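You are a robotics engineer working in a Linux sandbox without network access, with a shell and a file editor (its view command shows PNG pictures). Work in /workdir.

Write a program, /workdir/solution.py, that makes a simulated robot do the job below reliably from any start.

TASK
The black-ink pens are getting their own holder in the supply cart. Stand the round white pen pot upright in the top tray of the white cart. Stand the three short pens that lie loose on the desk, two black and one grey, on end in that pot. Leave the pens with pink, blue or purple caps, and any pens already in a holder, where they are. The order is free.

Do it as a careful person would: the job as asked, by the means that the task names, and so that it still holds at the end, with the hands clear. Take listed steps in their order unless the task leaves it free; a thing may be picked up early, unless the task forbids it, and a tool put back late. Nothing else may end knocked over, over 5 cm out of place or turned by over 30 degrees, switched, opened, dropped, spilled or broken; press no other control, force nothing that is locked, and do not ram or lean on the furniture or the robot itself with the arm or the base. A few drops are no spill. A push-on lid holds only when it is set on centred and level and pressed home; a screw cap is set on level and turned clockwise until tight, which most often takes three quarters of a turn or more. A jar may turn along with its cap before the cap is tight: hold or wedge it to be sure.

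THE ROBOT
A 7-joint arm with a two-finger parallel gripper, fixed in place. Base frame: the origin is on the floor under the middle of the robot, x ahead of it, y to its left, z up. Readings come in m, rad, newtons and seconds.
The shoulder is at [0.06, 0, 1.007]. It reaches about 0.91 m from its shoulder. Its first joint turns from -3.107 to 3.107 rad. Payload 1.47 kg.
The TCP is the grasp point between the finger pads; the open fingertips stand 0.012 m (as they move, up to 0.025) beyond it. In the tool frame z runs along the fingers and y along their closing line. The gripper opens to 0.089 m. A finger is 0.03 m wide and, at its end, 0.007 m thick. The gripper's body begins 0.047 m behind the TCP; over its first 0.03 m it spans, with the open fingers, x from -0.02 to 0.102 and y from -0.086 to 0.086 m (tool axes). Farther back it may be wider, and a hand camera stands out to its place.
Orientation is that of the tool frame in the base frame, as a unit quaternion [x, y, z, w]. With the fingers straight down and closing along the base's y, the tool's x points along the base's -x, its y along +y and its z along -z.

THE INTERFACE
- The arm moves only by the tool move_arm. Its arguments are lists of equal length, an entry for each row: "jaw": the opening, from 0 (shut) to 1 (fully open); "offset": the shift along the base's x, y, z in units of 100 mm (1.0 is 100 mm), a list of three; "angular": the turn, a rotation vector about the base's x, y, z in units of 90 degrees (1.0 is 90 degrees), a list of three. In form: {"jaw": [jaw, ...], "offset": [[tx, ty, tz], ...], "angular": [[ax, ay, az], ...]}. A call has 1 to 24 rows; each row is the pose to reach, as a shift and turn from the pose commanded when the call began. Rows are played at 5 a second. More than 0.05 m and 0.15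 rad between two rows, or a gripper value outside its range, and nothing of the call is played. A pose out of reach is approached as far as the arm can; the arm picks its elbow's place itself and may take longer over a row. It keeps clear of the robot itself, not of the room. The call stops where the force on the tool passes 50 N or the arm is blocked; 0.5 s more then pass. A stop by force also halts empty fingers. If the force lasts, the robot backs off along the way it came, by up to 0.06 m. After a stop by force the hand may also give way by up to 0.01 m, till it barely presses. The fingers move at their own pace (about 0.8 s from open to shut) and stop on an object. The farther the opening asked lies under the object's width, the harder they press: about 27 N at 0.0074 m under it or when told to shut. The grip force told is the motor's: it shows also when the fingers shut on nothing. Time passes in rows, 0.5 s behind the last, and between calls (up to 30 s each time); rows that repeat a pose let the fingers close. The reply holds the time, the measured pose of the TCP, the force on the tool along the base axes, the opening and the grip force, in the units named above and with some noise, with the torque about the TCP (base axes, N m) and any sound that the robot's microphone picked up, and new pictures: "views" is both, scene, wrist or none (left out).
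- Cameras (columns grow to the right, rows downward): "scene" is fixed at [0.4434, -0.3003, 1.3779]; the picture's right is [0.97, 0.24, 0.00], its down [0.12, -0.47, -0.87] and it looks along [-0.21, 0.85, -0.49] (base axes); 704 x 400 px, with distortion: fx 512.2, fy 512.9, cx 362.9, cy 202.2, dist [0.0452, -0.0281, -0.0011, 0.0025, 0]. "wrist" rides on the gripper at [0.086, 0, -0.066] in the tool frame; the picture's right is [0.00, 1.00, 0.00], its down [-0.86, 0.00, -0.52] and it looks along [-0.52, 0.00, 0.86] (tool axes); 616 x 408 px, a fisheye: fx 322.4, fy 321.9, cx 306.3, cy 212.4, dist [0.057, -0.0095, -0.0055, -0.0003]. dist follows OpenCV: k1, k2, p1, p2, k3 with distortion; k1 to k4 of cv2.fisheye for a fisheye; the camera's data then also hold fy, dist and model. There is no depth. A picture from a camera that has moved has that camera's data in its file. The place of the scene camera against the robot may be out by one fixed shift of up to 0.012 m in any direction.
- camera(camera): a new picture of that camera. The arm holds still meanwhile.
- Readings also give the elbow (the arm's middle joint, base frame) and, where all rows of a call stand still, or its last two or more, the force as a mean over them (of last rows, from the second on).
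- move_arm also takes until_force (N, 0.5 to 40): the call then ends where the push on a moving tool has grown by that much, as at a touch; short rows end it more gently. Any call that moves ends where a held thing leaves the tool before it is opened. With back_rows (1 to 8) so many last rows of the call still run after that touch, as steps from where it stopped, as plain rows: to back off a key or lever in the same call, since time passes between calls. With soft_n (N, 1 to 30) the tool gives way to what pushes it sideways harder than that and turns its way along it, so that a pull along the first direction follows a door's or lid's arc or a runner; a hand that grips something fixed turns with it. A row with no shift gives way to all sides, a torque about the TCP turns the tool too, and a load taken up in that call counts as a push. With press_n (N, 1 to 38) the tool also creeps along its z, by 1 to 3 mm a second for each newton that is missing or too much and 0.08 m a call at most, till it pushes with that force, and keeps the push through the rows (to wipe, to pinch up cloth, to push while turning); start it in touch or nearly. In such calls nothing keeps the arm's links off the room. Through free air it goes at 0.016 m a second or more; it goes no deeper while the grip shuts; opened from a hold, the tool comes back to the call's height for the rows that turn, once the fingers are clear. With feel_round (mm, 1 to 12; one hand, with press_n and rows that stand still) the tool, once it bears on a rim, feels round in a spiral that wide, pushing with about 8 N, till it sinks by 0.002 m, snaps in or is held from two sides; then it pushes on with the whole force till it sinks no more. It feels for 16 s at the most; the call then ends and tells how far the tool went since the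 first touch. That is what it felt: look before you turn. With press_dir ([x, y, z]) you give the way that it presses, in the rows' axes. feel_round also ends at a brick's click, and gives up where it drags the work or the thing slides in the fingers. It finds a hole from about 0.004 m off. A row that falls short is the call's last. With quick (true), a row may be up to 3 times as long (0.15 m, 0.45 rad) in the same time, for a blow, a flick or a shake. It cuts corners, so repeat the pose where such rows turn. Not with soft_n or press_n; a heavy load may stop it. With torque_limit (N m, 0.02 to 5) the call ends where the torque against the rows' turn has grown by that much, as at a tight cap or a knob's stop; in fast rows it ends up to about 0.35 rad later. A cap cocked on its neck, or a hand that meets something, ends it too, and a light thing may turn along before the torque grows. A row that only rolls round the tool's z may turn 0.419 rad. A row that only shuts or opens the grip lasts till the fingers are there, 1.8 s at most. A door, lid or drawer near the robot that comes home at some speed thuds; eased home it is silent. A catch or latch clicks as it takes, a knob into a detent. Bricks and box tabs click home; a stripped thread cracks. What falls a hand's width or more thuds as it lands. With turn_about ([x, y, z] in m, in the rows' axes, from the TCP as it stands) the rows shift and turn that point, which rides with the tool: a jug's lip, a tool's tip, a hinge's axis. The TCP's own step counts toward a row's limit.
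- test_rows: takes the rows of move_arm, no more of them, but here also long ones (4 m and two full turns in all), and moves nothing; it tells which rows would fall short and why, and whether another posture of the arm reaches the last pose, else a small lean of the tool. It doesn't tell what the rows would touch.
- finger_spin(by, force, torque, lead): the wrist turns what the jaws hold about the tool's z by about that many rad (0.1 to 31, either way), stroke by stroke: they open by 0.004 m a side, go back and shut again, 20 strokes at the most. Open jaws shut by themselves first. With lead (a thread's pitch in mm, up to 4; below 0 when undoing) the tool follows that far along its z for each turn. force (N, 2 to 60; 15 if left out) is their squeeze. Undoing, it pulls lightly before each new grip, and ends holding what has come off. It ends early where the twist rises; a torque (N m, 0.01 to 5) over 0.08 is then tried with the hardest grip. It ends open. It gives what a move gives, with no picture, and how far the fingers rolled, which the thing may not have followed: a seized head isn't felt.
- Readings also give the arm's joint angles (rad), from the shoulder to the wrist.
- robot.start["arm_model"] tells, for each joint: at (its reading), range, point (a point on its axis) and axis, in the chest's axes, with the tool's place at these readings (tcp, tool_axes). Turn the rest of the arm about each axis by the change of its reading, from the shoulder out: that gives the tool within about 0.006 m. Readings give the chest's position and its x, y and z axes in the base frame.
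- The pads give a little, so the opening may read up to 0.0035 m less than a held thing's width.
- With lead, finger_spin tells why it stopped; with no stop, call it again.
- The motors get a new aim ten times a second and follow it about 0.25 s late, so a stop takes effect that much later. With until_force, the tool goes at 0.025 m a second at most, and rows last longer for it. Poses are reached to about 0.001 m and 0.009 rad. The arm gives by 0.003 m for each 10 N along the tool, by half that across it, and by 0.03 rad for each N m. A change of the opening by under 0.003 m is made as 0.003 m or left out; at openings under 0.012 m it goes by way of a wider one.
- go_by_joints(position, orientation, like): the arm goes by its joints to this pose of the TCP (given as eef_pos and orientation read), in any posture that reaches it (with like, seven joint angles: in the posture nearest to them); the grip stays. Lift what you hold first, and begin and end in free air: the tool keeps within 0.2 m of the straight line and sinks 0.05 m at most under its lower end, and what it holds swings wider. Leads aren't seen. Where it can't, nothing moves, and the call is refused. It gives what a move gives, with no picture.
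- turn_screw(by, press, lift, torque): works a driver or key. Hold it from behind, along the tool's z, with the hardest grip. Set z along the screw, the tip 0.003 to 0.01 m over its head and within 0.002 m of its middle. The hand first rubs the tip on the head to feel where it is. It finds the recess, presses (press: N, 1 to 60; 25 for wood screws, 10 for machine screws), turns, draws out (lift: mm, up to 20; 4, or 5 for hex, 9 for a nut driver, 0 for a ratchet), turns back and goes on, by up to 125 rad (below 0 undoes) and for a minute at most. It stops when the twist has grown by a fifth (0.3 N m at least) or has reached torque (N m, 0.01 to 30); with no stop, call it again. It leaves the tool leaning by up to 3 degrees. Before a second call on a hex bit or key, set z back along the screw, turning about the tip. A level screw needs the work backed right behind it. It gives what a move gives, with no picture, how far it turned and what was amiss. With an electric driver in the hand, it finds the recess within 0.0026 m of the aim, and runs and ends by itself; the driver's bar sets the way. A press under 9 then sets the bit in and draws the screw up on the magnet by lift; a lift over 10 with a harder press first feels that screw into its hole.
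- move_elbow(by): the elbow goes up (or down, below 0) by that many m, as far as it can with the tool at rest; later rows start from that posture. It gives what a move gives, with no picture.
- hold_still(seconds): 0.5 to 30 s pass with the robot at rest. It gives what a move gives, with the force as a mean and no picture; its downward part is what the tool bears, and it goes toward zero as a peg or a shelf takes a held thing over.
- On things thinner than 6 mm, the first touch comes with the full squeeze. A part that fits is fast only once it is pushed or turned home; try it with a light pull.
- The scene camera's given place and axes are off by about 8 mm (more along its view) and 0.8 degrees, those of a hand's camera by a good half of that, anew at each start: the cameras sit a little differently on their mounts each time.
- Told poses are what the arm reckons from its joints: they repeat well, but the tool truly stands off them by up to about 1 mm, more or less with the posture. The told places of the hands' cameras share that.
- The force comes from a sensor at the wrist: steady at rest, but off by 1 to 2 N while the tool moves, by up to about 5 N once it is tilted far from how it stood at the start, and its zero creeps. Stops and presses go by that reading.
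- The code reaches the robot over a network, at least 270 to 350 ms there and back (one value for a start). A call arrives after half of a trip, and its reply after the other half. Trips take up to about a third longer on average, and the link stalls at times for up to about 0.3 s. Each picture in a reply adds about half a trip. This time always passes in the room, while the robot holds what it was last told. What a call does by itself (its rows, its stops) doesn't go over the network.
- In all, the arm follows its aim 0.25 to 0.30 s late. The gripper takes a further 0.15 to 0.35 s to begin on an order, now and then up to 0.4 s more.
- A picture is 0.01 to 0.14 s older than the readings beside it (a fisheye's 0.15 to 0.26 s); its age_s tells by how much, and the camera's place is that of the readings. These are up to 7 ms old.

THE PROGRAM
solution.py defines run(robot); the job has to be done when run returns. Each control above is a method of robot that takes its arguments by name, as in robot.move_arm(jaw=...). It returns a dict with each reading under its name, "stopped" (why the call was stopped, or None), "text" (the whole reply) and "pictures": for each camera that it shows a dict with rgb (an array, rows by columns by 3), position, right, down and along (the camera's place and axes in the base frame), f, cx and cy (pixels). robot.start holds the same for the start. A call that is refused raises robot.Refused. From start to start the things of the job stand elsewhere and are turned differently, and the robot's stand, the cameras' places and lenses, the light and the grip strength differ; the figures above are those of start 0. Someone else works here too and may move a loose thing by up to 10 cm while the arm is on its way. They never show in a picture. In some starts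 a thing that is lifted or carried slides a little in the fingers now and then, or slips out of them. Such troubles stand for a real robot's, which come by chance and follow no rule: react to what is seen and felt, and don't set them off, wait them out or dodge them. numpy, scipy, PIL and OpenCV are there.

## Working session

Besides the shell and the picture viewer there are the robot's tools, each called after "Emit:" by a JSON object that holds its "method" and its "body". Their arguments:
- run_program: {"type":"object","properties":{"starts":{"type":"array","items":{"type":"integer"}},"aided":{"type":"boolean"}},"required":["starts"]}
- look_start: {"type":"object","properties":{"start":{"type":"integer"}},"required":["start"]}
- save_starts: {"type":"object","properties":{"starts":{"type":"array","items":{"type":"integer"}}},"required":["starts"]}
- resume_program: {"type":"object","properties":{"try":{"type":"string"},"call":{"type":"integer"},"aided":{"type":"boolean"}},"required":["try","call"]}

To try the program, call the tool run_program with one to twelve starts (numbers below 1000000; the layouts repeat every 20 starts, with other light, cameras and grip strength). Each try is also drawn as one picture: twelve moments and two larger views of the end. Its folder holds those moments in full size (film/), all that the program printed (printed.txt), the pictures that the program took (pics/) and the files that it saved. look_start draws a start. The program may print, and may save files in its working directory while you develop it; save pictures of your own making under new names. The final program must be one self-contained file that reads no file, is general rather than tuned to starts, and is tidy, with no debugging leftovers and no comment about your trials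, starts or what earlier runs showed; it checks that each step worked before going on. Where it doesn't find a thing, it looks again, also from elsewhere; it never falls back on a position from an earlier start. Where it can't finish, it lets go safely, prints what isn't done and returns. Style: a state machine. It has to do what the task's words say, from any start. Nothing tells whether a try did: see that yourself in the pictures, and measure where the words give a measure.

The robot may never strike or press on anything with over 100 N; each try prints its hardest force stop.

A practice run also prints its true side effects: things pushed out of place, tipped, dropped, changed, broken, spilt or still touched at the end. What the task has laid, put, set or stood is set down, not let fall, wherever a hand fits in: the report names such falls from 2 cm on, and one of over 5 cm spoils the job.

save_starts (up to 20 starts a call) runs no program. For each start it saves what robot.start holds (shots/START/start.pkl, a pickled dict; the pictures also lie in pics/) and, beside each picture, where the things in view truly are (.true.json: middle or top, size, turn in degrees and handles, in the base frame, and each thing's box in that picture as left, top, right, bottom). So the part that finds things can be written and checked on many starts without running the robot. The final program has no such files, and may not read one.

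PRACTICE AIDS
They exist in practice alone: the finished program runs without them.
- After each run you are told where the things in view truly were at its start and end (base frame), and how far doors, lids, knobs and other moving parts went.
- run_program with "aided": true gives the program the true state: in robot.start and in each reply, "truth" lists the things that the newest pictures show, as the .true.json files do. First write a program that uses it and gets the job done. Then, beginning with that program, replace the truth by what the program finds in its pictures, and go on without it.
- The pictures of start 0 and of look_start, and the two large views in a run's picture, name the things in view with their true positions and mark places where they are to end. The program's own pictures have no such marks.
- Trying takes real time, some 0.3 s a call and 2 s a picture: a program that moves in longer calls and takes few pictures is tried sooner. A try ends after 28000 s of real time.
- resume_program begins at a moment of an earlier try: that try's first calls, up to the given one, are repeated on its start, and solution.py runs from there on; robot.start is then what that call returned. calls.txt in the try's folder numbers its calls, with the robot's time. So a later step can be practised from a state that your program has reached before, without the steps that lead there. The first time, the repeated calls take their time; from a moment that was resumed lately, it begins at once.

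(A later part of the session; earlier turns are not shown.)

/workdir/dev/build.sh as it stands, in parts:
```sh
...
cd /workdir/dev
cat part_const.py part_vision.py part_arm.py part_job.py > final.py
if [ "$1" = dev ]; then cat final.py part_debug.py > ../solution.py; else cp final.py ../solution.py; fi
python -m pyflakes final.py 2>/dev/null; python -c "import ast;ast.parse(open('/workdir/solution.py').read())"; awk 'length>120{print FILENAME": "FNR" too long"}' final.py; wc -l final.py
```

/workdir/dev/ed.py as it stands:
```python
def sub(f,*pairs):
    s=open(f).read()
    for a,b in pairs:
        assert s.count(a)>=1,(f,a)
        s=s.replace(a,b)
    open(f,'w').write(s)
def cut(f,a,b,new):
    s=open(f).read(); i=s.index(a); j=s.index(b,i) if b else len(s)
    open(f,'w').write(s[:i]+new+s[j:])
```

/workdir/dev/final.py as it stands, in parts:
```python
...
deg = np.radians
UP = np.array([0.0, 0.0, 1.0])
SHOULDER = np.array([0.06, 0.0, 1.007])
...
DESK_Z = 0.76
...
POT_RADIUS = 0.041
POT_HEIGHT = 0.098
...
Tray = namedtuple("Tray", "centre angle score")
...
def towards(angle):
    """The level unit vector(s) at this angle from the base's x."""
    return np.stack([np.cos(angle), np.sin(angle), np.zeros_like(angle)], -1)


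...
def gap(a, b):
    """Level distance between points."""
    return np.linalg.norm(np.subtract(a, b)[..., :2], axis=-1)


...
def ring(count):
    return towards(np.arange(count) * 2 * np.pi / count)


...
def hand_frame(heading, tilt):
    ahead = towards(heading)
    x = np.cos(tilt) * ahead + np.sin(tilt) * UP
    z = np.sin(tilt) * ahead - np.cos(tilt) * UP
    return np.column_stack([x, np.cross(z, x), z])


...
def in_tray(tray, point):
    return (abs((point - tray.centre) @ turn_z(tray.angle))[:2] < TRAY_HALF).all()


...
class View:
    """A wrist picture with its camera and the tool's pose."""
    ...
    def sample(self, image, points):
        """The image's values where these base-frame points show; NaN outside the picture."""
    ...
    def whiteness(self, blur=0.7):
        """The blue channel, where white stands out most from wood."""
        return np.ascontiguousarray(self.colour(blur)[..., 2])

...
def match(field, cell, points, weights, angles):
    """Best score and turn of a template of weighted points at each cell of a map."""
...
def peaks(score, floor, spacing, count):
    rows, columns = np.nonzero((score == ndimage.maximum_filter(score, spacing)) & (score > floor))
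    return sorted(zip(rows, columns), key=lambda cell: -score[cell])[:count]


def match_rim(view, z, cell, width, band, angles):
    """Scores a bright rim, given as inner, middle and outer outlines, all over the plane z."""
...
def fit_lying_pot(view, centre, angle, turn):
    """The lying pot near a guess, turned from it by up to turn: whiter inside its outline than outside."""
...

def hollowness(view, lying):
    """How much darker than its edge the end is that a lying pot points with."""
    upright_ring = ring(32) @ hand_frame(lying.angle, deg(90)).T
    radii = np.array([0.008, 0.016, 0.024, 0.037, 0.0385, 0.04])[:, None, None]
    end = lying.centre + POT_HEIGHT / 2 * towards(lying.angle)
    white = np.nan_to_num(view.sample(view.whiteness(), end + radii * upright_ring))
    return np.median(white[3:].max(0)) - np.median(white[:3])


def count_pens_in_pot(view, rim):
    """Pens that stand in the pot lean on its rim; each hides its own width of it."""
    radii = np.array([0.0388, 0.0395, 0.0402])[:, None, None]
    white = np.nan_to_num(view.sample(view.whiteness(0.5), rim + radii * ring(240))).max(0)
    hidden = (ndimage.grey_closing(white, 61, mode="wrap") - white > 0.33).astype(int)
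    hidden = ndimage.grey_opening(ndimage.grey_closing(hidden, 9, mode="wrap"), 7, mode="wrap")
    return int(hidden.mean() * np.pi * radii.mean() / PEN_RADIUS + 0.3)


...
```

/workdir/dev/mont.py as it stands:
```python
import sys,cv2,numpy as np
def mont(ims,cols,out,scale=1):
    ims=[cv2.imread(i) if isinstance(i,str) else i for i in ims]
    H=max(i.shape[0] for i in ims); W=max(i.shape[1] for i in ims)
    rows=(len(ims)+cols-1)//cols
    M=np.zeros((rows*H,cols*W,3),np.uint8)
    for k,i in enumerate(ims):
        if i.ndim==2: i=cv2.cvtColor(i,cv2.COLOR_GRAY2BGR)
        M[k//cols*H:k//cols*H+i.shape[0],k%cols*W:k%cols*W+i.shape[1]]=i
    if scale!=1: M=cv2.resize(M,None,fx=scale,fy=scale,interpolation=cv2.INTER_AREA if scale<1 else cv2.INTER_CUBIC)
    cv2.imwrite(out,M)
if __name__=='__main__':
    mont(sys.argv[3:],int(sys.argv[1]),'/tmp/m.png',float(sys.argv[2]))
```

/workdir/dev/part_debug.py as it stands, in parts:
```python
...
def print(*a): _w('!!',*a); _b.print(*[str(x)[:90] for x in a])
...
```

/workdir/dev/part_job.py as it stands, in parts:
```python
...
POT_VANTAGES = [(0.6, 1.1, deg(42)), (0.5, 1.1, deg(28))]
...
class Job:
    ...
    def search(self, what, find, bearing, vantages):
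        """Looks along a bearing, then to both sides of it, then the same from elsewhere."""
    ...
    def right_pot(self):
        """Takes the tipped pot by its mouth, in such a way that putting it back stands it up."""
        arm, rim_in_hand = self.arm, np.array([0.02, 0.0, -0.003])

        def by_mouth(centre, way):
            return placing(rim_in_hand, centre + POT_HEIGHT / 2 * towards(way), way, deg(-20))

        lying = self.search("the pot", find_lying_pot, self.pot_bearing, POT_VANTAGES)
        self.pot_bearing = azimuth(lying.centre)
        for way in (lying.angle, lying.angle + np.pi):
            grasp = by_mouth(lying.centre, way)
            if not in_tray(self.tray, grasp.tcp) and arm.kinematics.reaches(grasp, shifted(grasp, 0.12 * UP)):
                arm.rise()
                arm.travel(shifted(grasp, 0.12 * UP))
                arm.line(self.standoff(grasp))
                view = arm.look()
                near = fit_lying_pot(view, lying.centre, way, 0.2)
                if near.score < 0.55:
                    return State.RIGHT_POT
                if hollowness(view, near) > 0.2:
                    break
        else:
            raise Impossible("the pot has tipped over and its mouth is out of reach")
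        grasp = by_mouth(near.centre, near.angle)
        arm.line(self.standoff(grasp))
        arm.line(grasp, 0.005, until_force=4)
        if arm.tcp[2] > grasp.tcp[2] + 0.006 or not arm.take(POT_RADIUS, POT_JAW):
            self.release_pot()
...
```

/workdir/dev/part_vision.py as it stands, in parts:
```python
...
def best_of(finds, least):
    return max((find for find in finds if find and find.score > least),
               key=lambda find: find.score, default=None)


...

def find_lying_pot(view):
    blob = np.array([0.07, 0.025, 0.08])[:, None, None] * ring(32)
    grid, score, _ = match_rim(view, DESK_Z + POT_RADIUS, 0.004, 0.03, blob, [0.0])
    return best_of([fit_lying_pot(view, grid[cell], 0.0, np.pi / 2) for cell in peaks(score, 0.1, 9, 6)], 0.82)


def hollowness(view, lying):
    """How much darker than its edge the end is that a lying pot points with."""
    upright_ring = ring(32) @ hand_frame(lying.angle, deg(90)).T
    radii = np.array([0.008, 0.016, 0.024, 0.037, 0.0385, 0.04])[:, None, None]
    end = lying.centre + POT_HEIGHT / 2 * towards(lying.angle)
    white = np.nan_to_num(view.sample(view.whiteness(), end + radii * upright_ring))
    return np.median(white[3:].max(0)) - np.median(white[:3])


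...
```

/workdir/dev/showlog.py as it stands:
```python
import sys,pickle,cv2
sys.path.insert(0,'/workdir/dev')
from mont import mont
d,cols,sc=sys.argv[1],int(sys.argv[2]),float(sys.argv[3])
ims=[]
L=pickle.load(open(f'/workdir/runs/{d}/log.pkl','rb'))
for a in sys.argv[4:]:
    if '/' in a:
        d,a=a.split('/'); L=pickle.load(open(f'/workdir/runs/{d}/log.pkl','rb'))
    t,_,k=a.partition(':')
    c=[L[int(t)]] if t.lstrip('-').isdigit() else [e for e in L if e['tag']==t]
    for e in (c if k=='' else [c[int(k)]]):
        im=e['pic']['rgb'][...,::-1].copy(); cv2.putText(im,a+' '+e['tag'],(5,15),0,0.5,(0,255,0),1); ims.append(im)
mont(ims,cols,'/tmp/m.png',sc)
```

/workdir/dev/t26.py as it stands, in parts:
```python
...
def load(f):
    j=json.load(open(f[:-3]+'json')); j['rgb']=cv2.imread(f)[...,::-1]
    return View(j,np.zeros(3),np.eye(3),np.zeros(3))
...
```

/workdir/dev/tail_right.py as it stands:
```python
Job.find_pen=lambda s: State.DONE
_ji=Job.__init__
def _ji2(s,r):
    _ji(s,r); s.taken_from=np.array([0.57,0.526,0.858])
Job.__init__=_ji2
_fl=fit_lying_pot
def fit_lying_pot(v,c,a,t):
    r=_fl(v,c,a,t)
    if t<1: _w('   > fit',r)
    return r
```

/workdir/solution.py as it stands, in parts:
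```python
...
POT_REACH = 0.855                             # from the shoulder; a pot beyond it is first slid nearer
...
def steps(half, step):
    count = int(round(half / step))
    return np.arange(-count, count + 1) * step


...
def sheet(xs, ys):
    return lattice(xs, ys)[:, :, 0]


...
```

```bash
cd /workdir/dev && cat > t27.py <<'E'
import pickle,sys,numpy as np,time
sys.path.insert(0,'/workdir/dev')
from final import *
def mk(e):
    r=e['read']; return View(e['pic'],np.array(r['eef_pos']),Rotation.from_quat(r['orientation']).as_matrix(),e['err'])
L=pickle.load(open('/workdir/runs/031_start309/log.pkl','rb'))
tray=Tray(np.array([0,0.55,0.792]),0.0,1)
for i in list(range(0,15))+[16]:
    v=mk(L[i]); t=time.time()
    blob = np.array([0.07, 0.025, 0.08])[:, None, None] * ring(32)
    grid, score, _ = match_rim(v, DESK_Z + POT_RADIUS, 0.004, 0.03, blob, [0.0])
    cells=[c for c in peaks(score, 0.3, 9, 60) if gap(grid[c],SHOULDER)<0.8 and not in_tray(tray,grid[c])][:12]
    c=[(fit_lying_pot(v, grid[cell], 0.0, np.pi / 2),score[cell],k) for k,cell in enumerate(cells)]
    print(i,round(time.time()-t,1),[(tuple(x.centre[:2].round(2).tolist()),round(float(x.score),2),round(float(s),2),k) for x,s,k in c if x.score>0.65])
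E
python t27.py
```

```text
0 2.7 [((0.38, 0.55), 0.86, 0.72, 0)]
1 2.7 [((0.38, 0.54), 0.91, 0.8, 0)]
2 2.7 [((0.37, 0.54), 0.9, 0.73, 1)]
3 2.8 [((0.35, 0.41), 0.67, 0.69, 1), ((0.35, 0.41), 0.67, 0.68, 2), ((0.38, 0.54), 0.91, 0.66, 4)]
4 2.5 [((0.38, 0.54), 0.91, 0.62, 3)]
5 3.3 [((0.37, 0.54), 0.87, 0.75, 0)]
6 2.8 []
7 2.9 [((0.38, 0.54), 0.94, 0.78, 1)]
8 2.7 [((0.38, 0.54), 0.85, 0.81, 0)]
9 2.7 [((0.08, 0.37), 0.65, 0.77, 0), ((-0.21, 0.4), 0.72, 0.73, 2), ((0.37, 0.54), 0.91, 0.66, 5)]
10 2.7 []
11 2.7 [((0.75, 0.03), 0.77, 0.83, 0)]
12 2.9 [((-0.29, 0.4), 0.66, 0.74, 0), ((-0.29, 0.4), 0.66, 0.73, 1), ((-0.08, 0.37), 0.73, 0.72, 2), ((0.34, 0.39), 0.71, 0.63, 9)]
13 2.4 [((0.7, 0.03), 0.72, 0.85, 0)]
14 2.2 [((0.37, 0.54), 0.9, 0.58, 3)]
16 2.6 [((0.27, 0.59), 0.69, 0.72, 0), ((0.43, 0.49), 0.86, 0.52, 9)]
```

```bash
cd /workdir/dev && python - <<'E'
from ed import *
cut('part_vision.py','def find_lying_pot(view):','def hollowness','''def find_lying_pot(view, tray):
    """On the desk, and near enough to be stood up."""
    blob = np.array([0.07, 0.025, 0.08])[:, None, None] * ring(32)
    grid, score, _ = match_rim(view, DESK_Z + POT_RADIUS, 0.004, 0.03, blob, [0.0])
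    spots = [grid[cell] for cell in peaks(score, 0.3, 9, 60)]
    spots = [spot for spot in spots if gap(spot, SHOULDER) < POT_REACH and not in_tray(tray, spot)]
    return best_of([fit_lying_pot(view, spot, 0.0, np.pi / 2) for spot in spots[:16]], 0.82)


''')
sub('part_job.py',('''self.search("the pot", find_lying_pot, self.pot_bearing, POT_VANTAGES)''','''self.search("the pot", lambda view: find_lying_pot(view, self.tray), self.pot_bearing, POT_VANTAGES)'''))
E
./build.sh dev && cat tail_right.py >> ../solution.py
```

```text
1135 final.py
```

Emit:
{"method": "resume_program", "body": {"try": "026_start309", "call": 23, "aided": true}}

```text
start 309: the program ran to its end; ended at 199 s after 56 calls; force stops 0; side effects: pen pot tipped; picture: runs/032_start309/film.png
truly, at the start (base frame, m): pen pot middle [0.57, 0.526, 0.809], turned 66.0 degrees; cart top tray top [0.0, 0.55, 0.692], turned 0.0 degrees; drawing pen middle [0.45, 0.312, 0.766], turned 0.0 degrees; drawing pen middle [0.53, 0.342, 0.766], turned 0.0 degrees; fineliner middle [0.6, 0.339, 0.765], turned 0.0 degrees; drawing pen cap middle [0.45, 0.368, 0.766], turned 0.0 degrees; drawing pen cap middle [0.53, 0.398, 0.766], turned 0.0 degrees; fineliner cap middle [0.6, 0.393, 0.766], turned 0.0 degrees; brush pen cap middle [0.178, 0.543, 0.855], turned 15.0 degrees; brush pen cap middle [0.193, 0.557, 0.855], turned 80.0 degrees
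truly, at the end (base frame, m): pen pot middle [0.424, 0.484, 0.801], turned 69.0 degrees; cart top tray top [0.0, 0.55, 0.692], turned 0.0 degrees; drawing pen middle [0.45, 0.312, 0.766], turned 0.0 degrees; drawing pen middle [0.53, 0.342, 0.766], turned 0.0 degrees; fineliner middle [0.6, 0.339, 0.765], turned 0.0 degrees; brush pen cap middle [0.193, 0.557, 0.855], turned 80.0 degrees; brush pen cap middle [0.193, 0.572, 0.855], turned -129.0 degrees; brush pen cap middle [0.193, 0.586, 0.855], turned 39.0 degrees; brush pen cap middle [0.178, 0.543, 0.855], turned 15.0 degrees; brush pen cap middle [0.178, 0.557, 0.855], turned -23.0 degrees; brush pen cap middle [0.193, 0.6, 0.855], turned -111.0 degrees; brush pen cap middle [0.178, 0.576, 0.855], turned -160.0 degrees; brush pen cap middle [0.193, 0.615, 0.855], turned -131.0 degrees; brush pen cap middle [0.164, 0.543, 0.855], turned -50.0 degrees; brush pen cap middle [0.164, 0.557, 0.855], turned 85.0 degrees; brush pen cap middle [0.178, 0.605, 0.855], turned -93.0 degrees
Not finished: the pot has tipped over and its mouth is out of reach.
The pot does not stand in the tray.
3 of the 3 pens do not stand in the pot.
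```

```bash
cd /workdir/runs && sed -n '/STATE right_pot/,$p' 032_*/out.txt | cut -c1-220; python ../dev/showlog.py 032_start309 3 0.8 right_pot
```

```text
STATE right_pot
   135.5 [0.1383 0.595  1.1   ] [82. 42.] F [0.6, -0.2, -0.5] op 0.0863 0.1 [ 1.41 -0.06  0.03  2.05 -0.01  0.42  0.01]  
   136.5 [0.1393 0.5946 1.0996] [82. 42.] F [0.5, -0.2, -0.5] op 0.0863 0.0 [ 1.4  -0.06  0.03  2.06 -0.    0.41  0.  ]  
    > find_lying_pot 14 None
   141.4 [0.3842 0.505  1.1   ] [57. 42.] F [0.8, -0.3, -0.7] op 0.0863 0.1 [ 1.14 -0.06 -0.14  2.06 -0.02  0.41  0.01]  
   142.4 [0.3835 0.5051 1.0999] [57. 42.] F [0.6, -0.6, -0.5] op 0.0863 0.1 [ 1.14 -0.06 -0.14  2.06 -0.02  0.41  0.01]  
    > find_lying_pot 15 Lying(centre=([0.3716, 0.5413, 0.801 ]), angle=(-0.32000000000000006), score=(0.91650844))
   147.9 [0.3998 0.5326 0.9253] [-19. -20.] F [0.3, 0.6, 0.2] op 0.0863 0.1 [0.88 0.72 0.01 1.14 0.32 1.42 1.14]  
   149.4 [0.4181 0.5245 0.8811] [-18. -20.] F [0.2, 0.5, 0.0] op 0.0863 0.1 [0.86 0.77 0.   1.18 0.33 1.34 1.08]  
   150.4 [0.4181 0.5247 0.8814] [-18. -20.] F [0.3, 0.5, 0.0] op 0.0863 0.0 [0.86 0.77 0.   1.18 0.32 1.34 1.08]  
      see 16 pen pot [0.424, 0.484, 0.801] 69.0 90 tool [44.5 36.9 69.4]
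   > fit Lying(centre=array([0.3936, 0.5553, 0.801 ]), angle=np.float64(-0.42000000000000004), score=np.float32(0.30379528))
STATE right_pot
   152.1 [0.4185 0.5251 0.9197] [-18. -20.] F [0.1, 0.5, 0.0] op 0.0863 0.1 [0.85 0.75 0.01 1.11 0.32 1.43 1.11]  
   154.1 [0.3983 0.4955 1.0504] [-18. -20.] F [0.2, 0.5, -0.1] op 0.0863 0.1 [0.83 0.6  0.02 0.98 0.31 1.69 1.18]  
   156.8 [0.359  0.5196 1.1002] [60. 42.] F [0.7, -0.6, -0.6] op 0.0863 0.0 [ 0.9  -0.06  0.14  2.06  0.02  0.41 -0.01]  
   157.8 [0.3594 0.5197 1.1004] [60. 42.] F [0.7, -0.6, -0.5] op 0.0863 0.0 [ 0.9  -0.06  0.14  2.06  0.02  0.42 -0.01]  
    > find_lying_pot 17 None
   162.9 [0.5517 0.3436 1.0998] [35. 42.] F [0.2, -1.0, -0.3] op 0.0863 0.2 [ 0.66 -0.06 -0.05  2.06 -0.01  0.42  0.  ]  
   163.9 [0.5511 0.3445 1.0998] [35. 42.] F [0.4, -0.9, -0.5] op 0.0863 0.2 [ 0.66 -0.06 -0.05  2.06 -0.01  0.42  0.  ]  
    > find_lying_pot 18 None
   169.0 [0.11   0.5983 1.0995] [85. 42.] F [0.5, 0.0, -0.3] op 0.0863 0.1 [ 1.4  -0.06  0.09  2.06  0.01  0.41 -0.  ]  
   170.1 [0.1113 0.5981 1.0999] [85. 42.] F [0.6, -0.2, -0.2] op 0.0863 0.1 [ 1.4  -0.06  0.09  2.06  0.01  0.41 -0.01]  
    > find_lying_pot 19 None
   175.1 [0.31   0.4326 1.1   ] [60. 28.] F [0.3, -0.5, -0.6] op 0.0863 0.0 [ 1.08 -0.29 -0.03  2.15 -0.01  0.8   0.01]  
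   176.1 [0.3096 0.4334 1.1001] [60. 28.] F [0.4, -0.4, -0.4] op 0.0863 0.1 [ 1.08 -0.29 -0.03  2.14 -0.01  0.8   0.01]  
    > find_lying_pot 20 Lying(centre=([0.427 , 0.4863, 0.801 ]), angle=(-0.38), score=(0.87509966))
   182.0 [0.4546 0.4757 0.925 ] [-22. -20.] F [0.1, 0.6, -0.1] op 0.0863 0.2 [ 0.77  0.68 -0.01  1.21  0.32  1.41  1.06]  
   183.5 [0.4723 0.4669 0.8809] [-22. -20.] F [-0.3, 0.7, -0.4] op 0.0863 0.0 [ 0.74  0.74 -0.01  1.23  0.32  1.34  1.01]  
   184.6 [0.4724 0.4673 0.8816] [-22. -20.] F [0.0, 0.6, 0.0] op 0.0863 0.0 [ 0.74  0.74 -0.01  1.24  0.32  1.34  1.01]  
      see 21 pen pot [0.424, 0.484, 0.801] 69.0 90 tool [-20.8   2.5  93.2]
      see 21 drawing pen [0.45, 0.312, 0.766] 0.0 90 tool [ 73.8 152.6  96.1]
      see 21 drawing pen [0.53, 0.342, 0.766] 0.0 90 tool [133.3  95.1  74.7]
   > fit Lying(centre=array([0.421 , 0.4863, 0.801 ]), angle=np.float64(-0.4), score=np.float32(0.6590718))
    > hollowness 21 0.012116432
   186.2 [0.4719 0.468  0.9202] [-22. -20.] F [0.0, 0.5, 0.0] op 0.0863 0.1 [ 0.74  0.71 -0.01  1.17  0.32  1.43  1.04]  
   188.4 [0.4571 0.4502 1.0498] [-22. -20.] F [0.1, 0.6, -0.3] op 0.0863 0.1 [0.71 0.64 0.01 0.92 0.31 1.74 1.13]  
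   192.5 [0.3996 0.4974 0.9249] [158. -20.] F [0.1, -0.2, -0.1] op 0.0863 0.1 [ 1.04  0.45  0.06  1.6  -0.42  1.09 -1.48]  
   193.9 [0.3809 0.5046 0.882 ] [158. -20.] F [-0.2, -0.3, -0.3] op 0.0863 0.1 [ 1.07  0.49  0.06  1.66 -0.45  1.02 -1.39]  
   195.0 [0.381  0.5045 0.8821] [158. -20.] F [-0.1, -0.2, -0.2] op 0.0863 0.0 [ 1.07  0.49  0.06  1.66 -0.45  1.02 -1.39]  
      see 22 pen pot [0.424, 0.484, 0.801] 69.0 90 tool [-16.8  -2.7  92.5]
   > fit Lying(centre=array([0.418 , 0.4843, 0.801 ]), angle=np.float64(2.8215926535897933), score=np.float32(0.8653954))
    > hollowness 22 0.048411846
   196.7 [0.381  0.5048 0.9196] [158. -20.] F [0.0, -0.4, -0.3] op 0.0863 0.0 [ 1.06  0.45  0.07  1.61 -0.43  1.1  -1.42]  
   198.7 [0.381  0.5043 1.0498] [158. -20.] F [0.1, -0.3, -0.3] op 0.0863 0.1 [ 1.06  0.4   0.1   1.32 -0.4   1.42 -1.54]  
!! Not finished: the pot has tipped over and its mouth is out of reach.
!! The pot does not stand in the tray.
!! 3 of the 3 pens do not stand in the pot.
```

View /tmp/m.png

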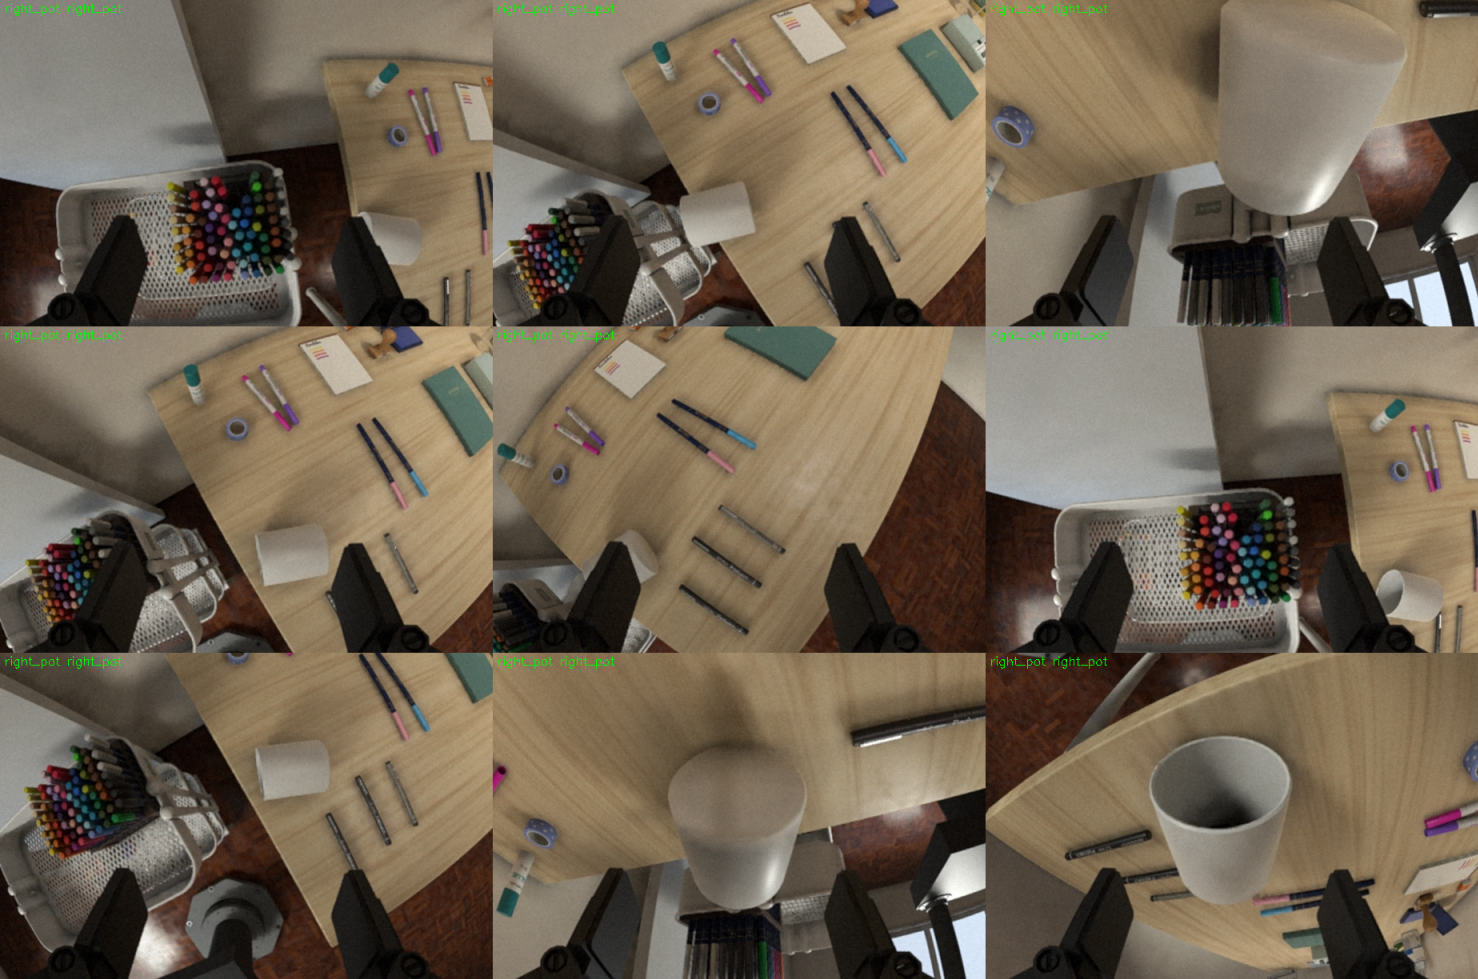

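```bash
cd /workdir/dev && python - <<'E'
from ed import *
cut('part_vision.py','def hollowness(view, lying):','def count_pens_in_pot','''def hollowness(view, lying):
    """How much darker than the rest the darkest part is of the end that a lying pot points with."""
    radii = np.arange(0.004, 0.031, 0.004)[:, None, None]
    disc = radii * ring(32) @ hand_frame(lying.angle, deg(90)).T + POT_HEIGHT / 2 * towards(lying.angle)
    return np.ptp(np.percentile(np.nan_to_num(view.sample(view.whiteness(), lying.centre + disc)), [8, 80]))


''')
sub('part_job.py',('hollowness(view, near) > 0.2','hollowness(view, near) > 0.5'))
E
./build.sh dev && cat tail_right.py >> ../solution.py; cat > t28.py <<'E'
import pickle,sys,numpy as np,time
from final import *
def mk(e):
    r=e['read']; return View(e['pic'],np.array(r['eef_pos']),Rotation.from_quat(r['orientation']).as_matrix(),e['err'])
L=pickle.load(open('/workdir/runs/032_start309/log.pkl','rb'))
for i,a in ((21,-0.38),(22,2.76)):
    v=mk(L[i]); n=fit_lying_pot(v,np.array([0.427,0.4863,0.801]),a,0.2); print(n,hollowness(v,n))
E
python t28.py
```

```text
1133 final.py
Lying(centre=array([0.421 , 0.4863, 0.801 ]), angle=np.float64(-0.4), score=np.float32(0.659582)) 0.2205012512207034
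Lying(centre=array([0.418 , 0.4843, 0.801 ]), angle=np.float64(2.82), score=np.float32(0.866906)) 0.570848999023438
```

```bash
cd /workdir/dev && cat >> t28.py <<'E'
for i,a in ((21,-0.38),(22,2.76)):
    v=mk(L[i]); n=fit_lying_pot(v,np.array([0.427,0.4863,0.801]),a,0.2)
    end=n.centre+POT_HEIGHT/2*towards(n.angle)
    z=np.arange(-0.045,0.05,0.005)
    print(v.sample(v.whiteness(),(end+z[:,None]*UP)[None]).round(2))
E
python t28.py
```

```text
Lying(centre=array([0.421 , 0.4863, 0.801 ]), angle=np.float64(-0.4), score=np.float32(0.659582)) 0.2205012512207034
Lying(centre=array([0.418 , 0.4843, 0.801 ]), angle=np.float64(2.82), score=np.float32(0.866906)) 0.570848999023438
[[3.84 4.04 4.2  4.29 4.34 4.4  4.49 4.55 4.56 4.62 4.6  4.64 4.62 4.62
  4.61 4.59 4.59 4.63 4.54]]
[[4.36 4.24 4.62 4.78 4.78 4.79 4.73 4.67 4.64 4.51 4.4  4.31 4.27 4.09
  3.92 3.69 3.66 3.46 5.09]]
```

```bash
cd /workdir/dev && python - <<'E'
from ed import *
cut('part_vision.py','def hollowness(view, lying):','def count_pens_in_pot','''def shows_mouth(view, lying):
    """Whether the end that a lying pot points with is open: from above, it is then dark under its upper edge."""
    patches = sheet(steps(0.004, 0.002), steps(0.008, 0.002)).reshape(-1, 3) + [[[0.026, 0, 0]], [[-0.015, 0, 0]]]
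    points = lying.centre + (patches + POT_HEIGHT / 2 * UP) @ hand_frame(lying.angle, deg(90)).T
    upper, lower = np.median(view.sample(view.whiteness(), points), 1)
    return lower - upper > 0.3


''')
sub('part_job.py',('hollowness(view, near) > 0.5','shows_mouth(view, near)'))
sub('part_debug.py',('hollowness','shows_mouth'))
E
./build.sh dev && cat tail_right.py >> ../solution.py; sed -i 's/hollowness/shows_mouth/' t28.py; python t28.py | head -2
```

```text
1134 final.py
Lying(centre=array([0.421 , 0.4863, 0.801 ]), angle=np.float64(-0.4), score=np.float32(0.659582)) False
Lying(centre=array([0.418 , 0.4843, 0.801 ]), angle=np.float64(2.82), score=np.float32(0.866906)) True
```

Emit:
{"method": "resume_program", "body": {"try": "026_start309", "call": 23, "aided": true}}

```text
start 309: the program ran to its end; ended at 261 s after 83 calls; force stops 0; side effects: none; picture: runs/033_start309/film.png
truly, at the start (base frame, m): pen pot middle [0.57, 0.526, 0.809], turned 66.0 degrees; cart top tray top [0.0, 0.55, 0.692], turned 0.0 degrees; drawing pen middle [0.45, 0.312, 0.766], turned 0.0 degrees; drawing pen middle [0.53, 0.342, 0.766], turned 0.0 degrees; fineliner middle [0.6, 0.339, 0.765], turned 0.0 degrees; drawing pen cap middle [0.45, 0.368, 0.766], turned 0.0 degrees; drawing pen cap middle [0.53, 0.398, 0.766], turned 0.0 degrees; fineliner cap middle [0.6, 0.393, 0.766], turned 0.0 degrees; brush pen cap middle [0.178, 0.543, 0.855], turned 15.0 degrees; brush pen cap middle [0.193, 0.557, 0.855], turned 80.0 degrees
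truly, at the end (base frame, m): pen pot middle [-0.064, 0.549, 0.741], turned 0.0 degrees; cart top tray top [0.0, 0.55, 0.692], turned 0.0 degrees; fineliner middle [0.6, 0.339, 0.765], turned 0.0 degrees; brush pen cap middle [0.056, 0.586, 0.855], turned -84.0 degrees; brush pen cap middle [0.056, 0.572, 0.855], turned -57.0 degrees; brush pen cap middle [0.056, 0.605, 0.855], turned -104.0 degrees; brush pen cap middle [0.056, 0.557, 0.855], turned -58.0 degrees; brush pen cap middle [0.056, 0.62, 0.855], turned -125.0 degrees; brush pen cap middle [0.056, 0.634, 0.855], turned -96.0 degrees; brush pen cap middle [0.056, 0.648, 0.855], turned -93.0 degrees; brush pen cap middle [0.071, 0.562, 0.855], turned 18.0 degrees; brush pen cap middle [0.071, 0.543, 0.855], turned -75.0 degrees; brush pen cap middle [0.056, 0.663, 0.855], turned -126.0 degrees; brush pen cap middle [0.076, 0.62, 0.855], turned 157.0 degrees; brush pen cap middle [0.086, 0.572, 0.855], turned -37.0 degrees; brush pen cap middle [0.086, 0.543, 0.855], turned -105.0 degrees
CARRY_POT: stopped in row 4: the held thing left the tool; the commanded pose is now the m
The pot stands in the top tray with the three pens in it.
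```

```bash
cd /workdir/runs && awk '/STATE right_pot/{n++} n>=2' 033_*/out.txt | cut -c1-200 | tail -90
```

```text
STATE right_pot
   144.3 [0.4218 0.5244 0.9194] [-20. -20.] F [0.2, 0.7, 0.2] op 0.0863 0.2 [0.84 0.75 0.01 1.11 0.32 1.42 1.13]  
   146.3 [0.4005 0.4936 1.0508] [-20. -20.] F [0.3, 0.6, 0.0] op 0.0863 0.0 [0.82 0.6  0.02 0.99 0.31 1.69 1.2 ]  
   148.7 [0.3616 0.5186 1.0996] [60. 42.] F [0.6, -0.5, -1.0] op 0.0863 0.1 [ 0.89 -0.06  0.15  2.06  0.03  0.41 -0.02]  
   149.8 [0.3618 0.5185 1.1   ] [60. 42.] F [0.7, -0.4, -0.6] op 0.0863 0.1 [ 0.89 -0.06  0.15  2.06  0.02  0.42 -0.02]  
    > find_lying_pot 16 None
   154.9 [0.5535 0.3414 1.0997] [35. 42.] F [0.5, -0.5, -0.7] op 0.0863 0.1 [ 0.65 -0.06 -0.04  2.05 -0.01  0.42  0.  ]  
   156.0 [0.5528 0.3425 1.0999] [35. 42.] F [0.5, -0.9, -0.6] op 0.0863 0.0 [ 0.65 -0.06 -0.04  2.05 -0.01  0.42  0.01]  
    > find_lying_pot 17 None
   162.3 [0.1168 0.5975 1.1001] [85. 42.] F [0.3, -0.3, -0.3] op 0.0863 0.0 [ 1.48 -0.06 -0.01  2.05  0.01  0.42 -0.  ]  
   164.1 [0.1144 0.5973 1.0999] [85. 42.] F [0.6, -0.3, -0.4] op 0.0863 0.0 [ 1.48 -0.06 -0.    2.05  0.    0.42  0.  ]  
    > find_lying_pot 18 None
   169.8 [0.3112 0.4331 1.1001] [60. 28.] F [0.6, -0.3, -0.4] op 0.0863 0.0 [ 1.08 -0.29 -0.03  2.14 -0.02  0.8   0.01]  
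   171.7 [0.312  0.4321 1.1003] [60. 28.] F [0.4, -0.2, -0.4] op 0.0863 0.0 [ 1.08 -0.29 -0.03  2.14 -0.02  0.8   0.01]  
    > find_lying_pot 19 Lying(centre=([0.4272, 0.4854, 0.801 ]), angle=(-0.36000000000000004), score=(0.87096405))
   176.8 [0.4542 0.4755 0.9249] [-21. -20.] F [0.2, 0.8, -0.1] op 0.0863 0.1 [0.76 0.68 0.   1.2  0.32 1.43 1.05]  
   178.2 [0.4744 0.4669 0.8814] [-20. -20.] F [0.1, 0.6, -0.2] op 0.0863 0.0 [ 0.74  0.75 -0.    1.21  0.31  1.35  1.  ]  
   179.2 [0.4743 0.4671 0.8819] [-20. -20.] F [0.0, 0.5, 0.1] op 0.0863 0.2 [ 0.74  0.75 -0.    1.21  0.31  1.35  1.  ]  
      see 20 pen pot [0.424, 0.484, 0.801] 69.0 90 tool [-22.7   1.9  94. ]
      see 20 drawing pen [0.45, 0.312, 0.766] 0.0 90 tool [ 68.6 154.   98.4]
      see 20 drawing pen [0.53, 0.342, 0.766] 0.0 90 tool [129.3  97.9  76.7]
   > fit Lying(centre=array([0.4102, 0.4894, 0.801 ]), angle=np.float64(-0.34), score=np.float32(0.6577321))
    > shows_mouth 20 False
   180.9 [0.4742 0.4676 0.9195] [-20. -20.] F [0.1, 0.5, 0.0] op 0.0863 0.1 [0.73 0.73 0.   1.14 0.31 1.44 1.02]  
   183.0 [0.4574 0.449  1.0505] [-21. -20.] F [-0.1, 0.8, 0.0] op 0.0863 0.0 [0.71 0.64 0.01 0.91 0.3  1.75 1.11]  
   186.9 [0.3996 0.4957 0.9249] [159. -20.] F [-0.2, -0.3, -0.3] op 0.0863 0.0 [ 1.05  0.44  0.04  1.61 -0.42  1.08 -1.5 ]  
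   188.3 [0.3804 0.5026 0.8812] [159. -20.] F [-0.1, -0.4, -0.8] op 0.0863 0.0 [ 1.08  0.48  0.05  1.67 -0.45  1.   -1.42]  
   189.3 [0.3809 0.5025 0.8817] [159. -20.] F [0.1, -0.3, -0.5] op 0.0863 0.0 [ 1.08  0.48  0.05  1.67 -0.45  1.   -1.42]  
      see 21 pen pot [0.424, 0.484, 0.801] 69.0 90 tool [-16.2  -2.1  91.9]
   > fit Lying(centre=array([0.4232, 0.4834, 0.801 ]), angle=np.float64(2.8015926535897933), score=np.float32(0.8351091))
    > shows_mouth 21 True
   190.9 [0.3765 0.5007 0.8814] [160. -20.] F [0.1, -0.4, -0.5] op 0.0863 0.1 [ 1.08  0.47  0.05  1.7  -0.45  0.99 -1.42]  
   195.1 [0.3958 0.4929 0.8051] [161. -20.] F [0.1, -0.1, -0.1] op 0.0863 0.1 [ 1.04  0.58  0.03  1.75 -0.51  0.81 -1.38]  
   196.9 [0.3957 0.493  0.8055] [161. -19.] F [0.8, 0.3, 1.9] op 0.0817 11.7 [ 1.03  0.58  0.04  1.75 -0.5   0.81 -1.39]  
STATE put_back
   199.2 [0.3959 0.4931 0.9198] [161. -20.] F [0.1, -0.2, -1.2] op 0.0817 11.8 [ 1.05  0.43  0.04  1.65 -0.41  1.05 -1.52]  
   201.3 [0.3957 0.493  1.0496] [161. -20.] F [0.0, -0.5, -1.1] op 0.0817 12.0 [ 1.04  0.37  0.08  1.37 -0.37  1.38 -1.62]  
   207.2 [0.4779 0.4297 1.0494] [47. 70.] F [0.0, -1.0, -2.0] op 0.0817 11.9 [ 0.76  0.01  0.04  2.05  3.07  0.14 -3.08]  
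   208.2 [0.4789 0.4291 1.05  ] [47. 70.] F [0.1, -1.0, -2.1] op 0.0817 12.0 [ 0.76  0.01  0.04  2.05  3.07  0.14 -3.08]  
   210.7 [0.5673 0.5233 0.9147] [46. 70.] F [-0.1, -1.2, -2.0] op 0.0817 12.1 [ 1.4   0.72 -0.69  1.68  2.85  0.37 -2.44]  
   212.1 [0.5673 0.5236 0.8935] [46. 70.] F [0.0, -1.2, -2.0] op 0.0817 11.8 [ 1.41  0.76 -0.7   1.69  2.9   0.42 -2.47]  
   215.2 [0.5675 0.5232 0.8463] [46. 70.] F [0.1, -1.1, -1.9] op 0.0817 11.8 [ 1.41  0.87 -0.7   1.68  2.98  0.48 -2.48]  
   217.4 [0.567  0.5235 0.8385] [46. 69.] F [0.1, -1.2, -2.0] op 0.0808 10.4 [ 1.41  0.88 -0.7   1.68  2.99  0.49 -2.48] stopped in row 7: the force on the tool changed by as much as was aske 
   219.3 [0.567  0.5238 0.839 ] [46. 70.] F [0.1, -1.0, -1.1] op 0.0888 0.0 [ 1.41  0.88 -0.7   1.68  2.99  0.49 -2.48]  
   221.3 [0.5277 0.4832 0.8798] [46. 70.] F [0.2, -1.0, -1.2] op 0.0888 0.0 [ 1.55  0.65 -0.78  1.95  2.98  0.52 -2.55]  
STATE grasp_pot
    > low_route 21 [([0.57 , 0.526, 0.935]), ([0.276 , 0.4875, 0.935 ]), ([-0.0682,  0.4875,  0.935 ]), ([-0.0682,  0.5515,  0.935 ])]
   224.6 [0.5562 0.5107 0.8993] [46. 24.] F [0.2, -0.2, -0.4] op 0.0888 0.0 [ 1.39  0.79 -0.8   1.48  0.8   0.74 -0.46]  
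   225.7 [0.556  0.5107 0.8991] [46. 24.] F [0.3, -0.3, -0.4] op 0.0888 0.1 [ 1.39  0.79 -0.8   1.48  0.8   0.73 -0.46]  
      see 22 pen pot [0.57, 0.528, 0.809] -61.0 0 tool [-16.7  -1.5  91.3]
    > find_pot_on_desk 22 Pot(rim=([0.5689, 0.5268, 0.858 ]), score=(0.42782712))
    > low_route 22 [([0.5689, 0.5268, 0.935 ]), ([0.276 , 0.4875, 0.935 ]), ([-0.0682,  0.4875,  0.935 ]), ([-0.0682,  0.5515,  0.935 ])]
   227.9 [0.5639 0.5218 0.9007] [46.  8.] F [0.0, 0.1, -0.1] op 0.0888 0.1 [ 1.14  1.03 -0.76  0.88  0.67  1.28 -0.24]  
   232.2 [0.5694 0.5283 0.8228] [46.  8.] F [0.3, -0.1, 0.0] op 0.0888 0.1 [ 1.11  1.14 -0.7   0.89  0.69  1.16 -0.25]  
   234.3 [0.5694 0.5281 0.823 ] [46.  8.] F [0.4, -0.1, 0.3] op 0.0808 10.1 [ 1.11  1.14 -0.7   0.89  0.69  1.16 -0.25]  
STATE lift_pot
   236.7 [0.5694 0.5282 0.8991] [46.  8.] F [0.1, 0.1, -0.9] op 0.0808 10.4 [ 1.06  1.08 -0.7   0.74  0.63  1.32 -0.2 ]  
   237.8 [0.5693 0.5283 0.8991] [46.  8.] F [0.0, 0.0, -1.0] op 0.0808 10.0 [ 1.06  1.08 -0.7   0.74  0.63  1.32 -0.2 ]  
      see 23 pen pot [0.569, 0.528, 0.885] -60.0 0 tool [-2.3 -0.  13.9]
    > rim_drop 23 -0.0040000000000000036
STATE carry_pot
    > low_route 23 [([0.5689, 0.5268, 0.935 ]), ([0.276 , 0.4875, 0.935 ]), ([-0.0682,  0.4875,  0.935 ]), ([-0.0682,  0.5515,  0.935 ])]
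   244.1 [-0.0681  0.5317  0.9001] [104.   8.] F [0.2, 0.1, -0.8] op 0.0808 9.9 [ 1.97  0.24 -0.18  1.99  0.06  0.78 -0.04]  
   245.3 [-0.0686  0.5521  0.8981] [103.   8.] F [0.2, 0.1, -0.9] op 0.0808 10.3 [ 1.96  0.3  -0.17  1.9   0.07  0.81 -0.04]  
   246.8 [-0.0688  0.5523  0.8387] [103.   8.] F [0.3, 0.4, 0.2] op 0.0764 0.0 [ 1.93  0.39 -0.14  1.96  0.1   0.65 -0.07] stopped in row 4: the held thing left the tool; the commanded pose is  thud
!! CARRY_POT: stopped in row 4: the held thing left the tool; the commanded pose is now the measured one
STATE recover
   248.0 [-0.0688  0.5523  0.8386] [103.   8.] F [-0.1, 0.3, 0.0] op 0.0764 0.0 [ 1.93  0.39 -0.14  1.96  0.1   0.65 -0.07]  
      see 24 pen pot [-0.064, 0.549, 0.741] 0.0 0 tool [-17.9   4.6  96. ]
   250.0 [-0.0688  0.5523  0.8387] [103.   8.] F [0.1, 0.3, 0.1] op 0.0863 0.1 [ 1.93  0.39 -0.14  1.96  0.1   0.65 -0.07]  
   252.1 [-0.0689  0.5521  0.9204] [103.   8.] F [0.0, 0.0, 0.0] op 0.0863 0.0 [ 1.92  0.27 -0.13  1.88  0.04  0.85 -0.03]  
   254.2 [-0.0692  0.5521  1.0494] [103.   8.] F [0.1, 0.0, 0.0] op 0.0863 0.0 [ 1.89  0.19 -0.1   1.61  0.02  1.2  -0.01]  
   255.6 [-0.0691  0.5521  1.0493] [103.   8.] F [0.1, 0.0, 0.2] op 0.0863 0.1 [ 1.89  0.19 -0.1   1.61  0.02  1.2  -0.01]  
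STATE find_pot
   257.7 [-0.0767  0.5837  1.1   ] [103.  42.] F [0.2, 0.0, -0.2] op 0.0863 0.0 [ 1.87 -0.06 -0.07  2.06 -0.    0.41  0.  ]  
   258.7 [-0.0768  0.5838  1.0998] [103.  42.] F [0.3, 0.0, -0.2] op 0.0863 0.1 [ 1.87 -0.06 -0.07  2.06 -0.    0.41  0.  ]  
    > find_pot_on_desk 25 None
    > find_pot_in_tray 25 Pot(rim=([-0.0658,  0.5499,  0.79  ]), score=(0.77346534))
STATE check_pot
   260.8 [-0.0768  0.5838  1.0998] [103.  42.] F [0.2, -0.1, -0.3] op 0.0863 0.1 [ 1.87 -0.06 -0.07  2.06 -0.    0.41  0.  ]  
    > find_pot_in_tray 26 Pot(rim=([-0.0658,  0.5499,  0.79  ]), score=(0.7791578))
!! The pot stands in the top tray with the three pens in it.
```

View /workdir/runs/033_start309/film.png

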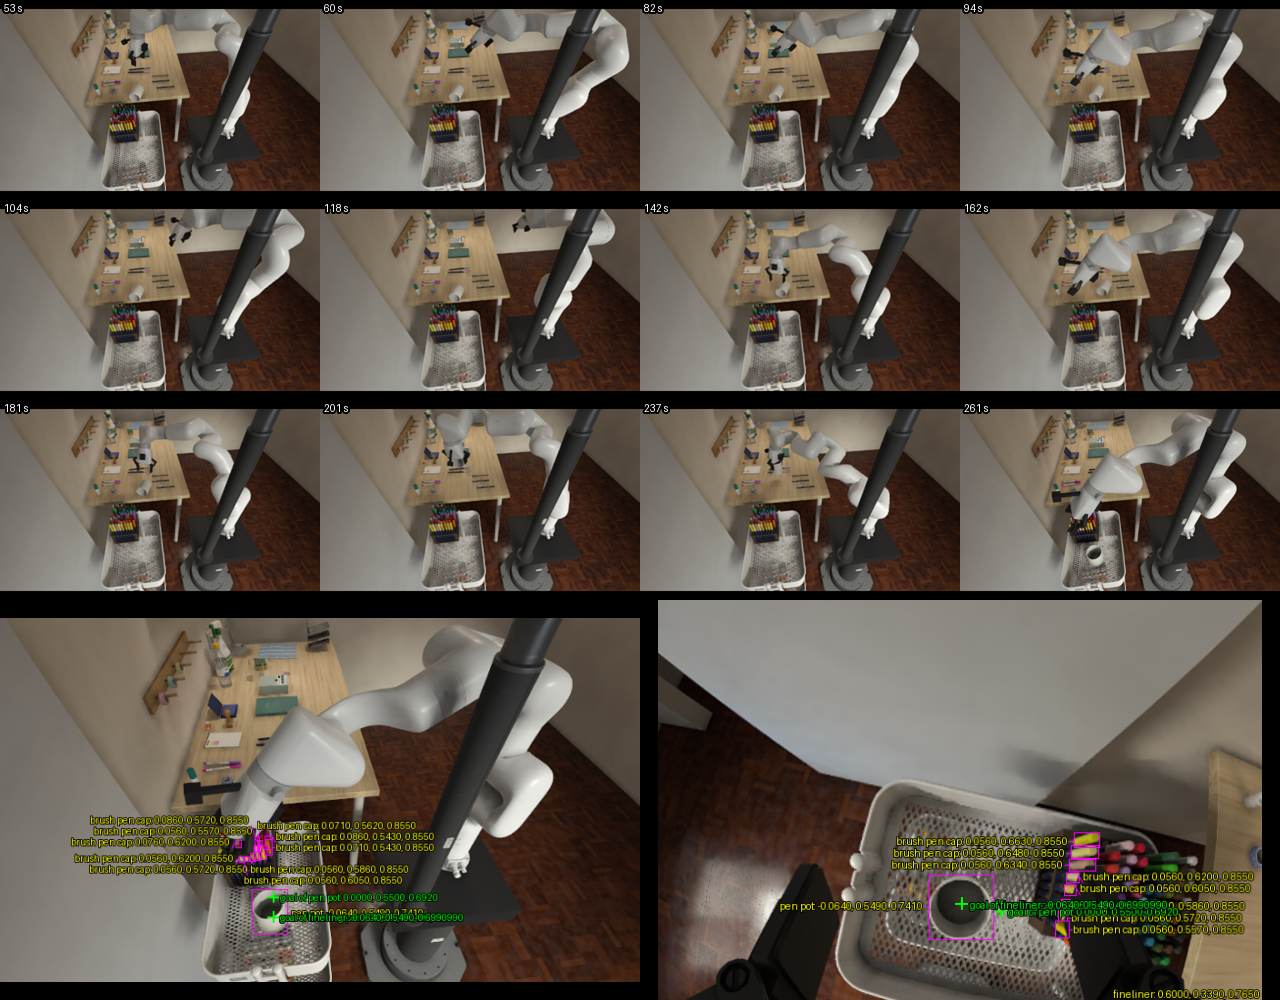

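```bash
cd /workdir/runs && python - <<'E'
import glob,re,collections
import numpy as np
res=collections.defaultdict(list)
for f in sorted(glob.glob('02[1-9]*/out.txt')+glob.glob('03*/out.txt')):
    st=None
    for l in open(f):
        if l.startswith('STATE'): st=l.split()[1]
        m=re.match(r'\s+> (find_pot_on_desk|find_pot_in_tray|find_top_tray|find_tray) \d+ (.*)',l)
        if m:
            s=re.search(r'score=\(?([\d.]+)',m[2])
            res[(st,m[1])].append((float(s[1]) if s else 0,f.split('/')[0]))
for k,v in res.items():
    a=np.array([x for x,_ in v]); print(k,len(a),'none',(a==0).sum(),'lowest',[(round(x,2),f) for x,f in sorted(v) if x>0][:6])
E
```

```text
('survey', 'find_tray') 144 none 0 lowest [(0.2, '021_start53'), (0.21, '023_start73'), (0.21, '023_start79'), (0.22, '024_start102'), (0.23, '023_start64'), (0.23, '021_start56')]
('survey', 'find_pot_on_desk') 165 none 22 lowest [(0.12, '021_start1009'), (0.13, '023_start83'), (0.14, '030_start309'), (0.14, '021_start1008'), (0.15, '023_start61'), (0.15, '024_start105')]
('find_tray', 'find_tray') 56 none 7 lowest [(0.37, '021_start1009'), (0.37, '023_start78'), (0.37, '023_start78'), (0.4, '022_start49'), (0.4, '021_start1017'), (0.41, '021_start59')]
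('find_pot', 'find_pot_on_desk') 167 none 97 lowest [(0.45, '029_start305'), (0.52, '022_start55'), (0.53, '022_start1008'), (0.54, '021_start55'), (0.55, '022_start31'), (0.55, '027_start305')]
('find_pot', 'find_pot_in_tray') 167 none 165 lowest [(0.77, '033_start309'), (0.81, '023_start83')]
('grasp_pot', 'find_pot_on_desk') 82 none 16 lowest [(0.43, '033_start309'), (0.53, '023_start62'), (0.57, '024_start103'), (0.59, '024_start100'), (0.65, '022_start55'), (0.66, '022_start50')]
('check_pot', 'find_pot_in_tray') 50 none 0 lowest [(0.63, '023_start78'), (0.7, '024_start110'), (0.7, '021_start58'), (0.72, '022_start40'), (0.74, '023_start77'), (0.75, '021_start53')]
('aim_pen', 'find_pot_in_tray') 102 none 0 lowest [(0.47, '021_start1012'), (0.49, '021_start1012'), (0.5, '021_start1012'), (0.51, '024_start105'), (0.52, '023_start78'), (0.52, '024_start107')]
('check_pens', 'find_pot_in_tray') 103 none 0 lowest [(0.53, '023_start74'), (0.54, '023_start78'), (0.54, '023_start64'), (0.55, '023_start77'), (0.56, '023_start62'), (0.56, '021_start1008')]
('survey', 'find_top_tray') 21 none 0 lowest [(0.22, '029_start305'), (0.23, '027_start305'), (0.25, '033_start309'), (0.25, '030_start309'), (0.25, '031_start309'), (0.26, '030_start309')]
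('find_tray', 'find_top_tray') 7 none 0 lowest [(0.37, '030_start309'), (0.37, '032_start309'), (0.37, '033_start309'), (0.38, '031_start309'), (0.4, '027_start309'), (0.56, '027_start305')]
```

```bash
cd /workdir/runs && ls 026_start300 026_start300/pics | head -60; ls ../shots | wc -l; nproc; grep -h "find_tray\b" 023_start78/out.txt 021_start1009/out.txt | head -30
```

```text
026_start300:
calls.txt
film
film.png
pics
printed.txt
solution.py

026_start300/pics:
000_scene.json
000_scene.png
000_wrist.json
000_wrist.png
002_wrist.json
002_wrist.png
005_wrist.json
005_wrist.png
007_wrist.json
007_wrist.png
010_wrist.json
010_wrist.png
012_wrist.json
012_wrist.png
015_wrist.json
015_wrist.png
023_wrist.json
023_wrist.png
033_wrist.json
033_wrist.png
039_wrist.json
039_wrist.png
050_wrist.json
050_wrist.png
055_wrist.json
055_wrist.png
058_wrist.json
058_wrist.png
062_wrist.json
062_wrist.png
071_wrist.json
071_wrist.png
078_wrist.json
078_wrist.png
081_wrist.json
081_wrist.png
091_wrist.json
091_wrist.png
095_wrist.json
095_wrist.png
099_wrist.json
099_wrist.png
107_wrist.json
107_wrist.png
113_wrist.json
113_wrist.png
116_wrist.json
116_wrist.png
125_wrist.json
125_wrist.png
129_wrist.json
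40
2
    > find_tray 3 Tray(centre=([ 0.6273, -0.1078,  0.792 ]), angle=(2.356194490192345), score=(0.25824556))
    > find_tray 3 Tray(centre=([0.6971, 0.0705, 0.792 ]), angle=(0.7703981633974483), score=(0.2522871))
    > find_tray 3 Tray(centre=([0.389 , 0.4638, 0.792 ]), angle=(2.3861944901923446), score=(0.39185035))
STATE find_tray
    > find_tray 4 None
    > find_tray 5 Tray(centre=([0.3975, 0.453 , 0.792 ]), angle=(2.3861944901923446), score=(0.36654776))
STATE find_tray
    > find_tray 6 Tray(centre=([0.3887, 0.4641, 0.792 ]), angle=(2.356194490192345), score=(0.36925316))
    > find_tray 3 Tray(centre=([0.5665, 0.3162, 0.792 ]), angle=(0.015), score=(0.28674334))
    > find_tray 3 Tray(centre=([0.0102, 0.5496, 0.792 ]), angle=(-0.015), score=(0.33264017))
    > find_tray 3 Tray(centre=([0.0014, 0.5509, 0.792 ]), angle=(0.03), score=(0.39878023))
STATE find_tray
    > find_tray 4 Tray(centre=([0.001 , 0.5534, 0.792 ]), angle=(0.015), score=(0.366392))
```

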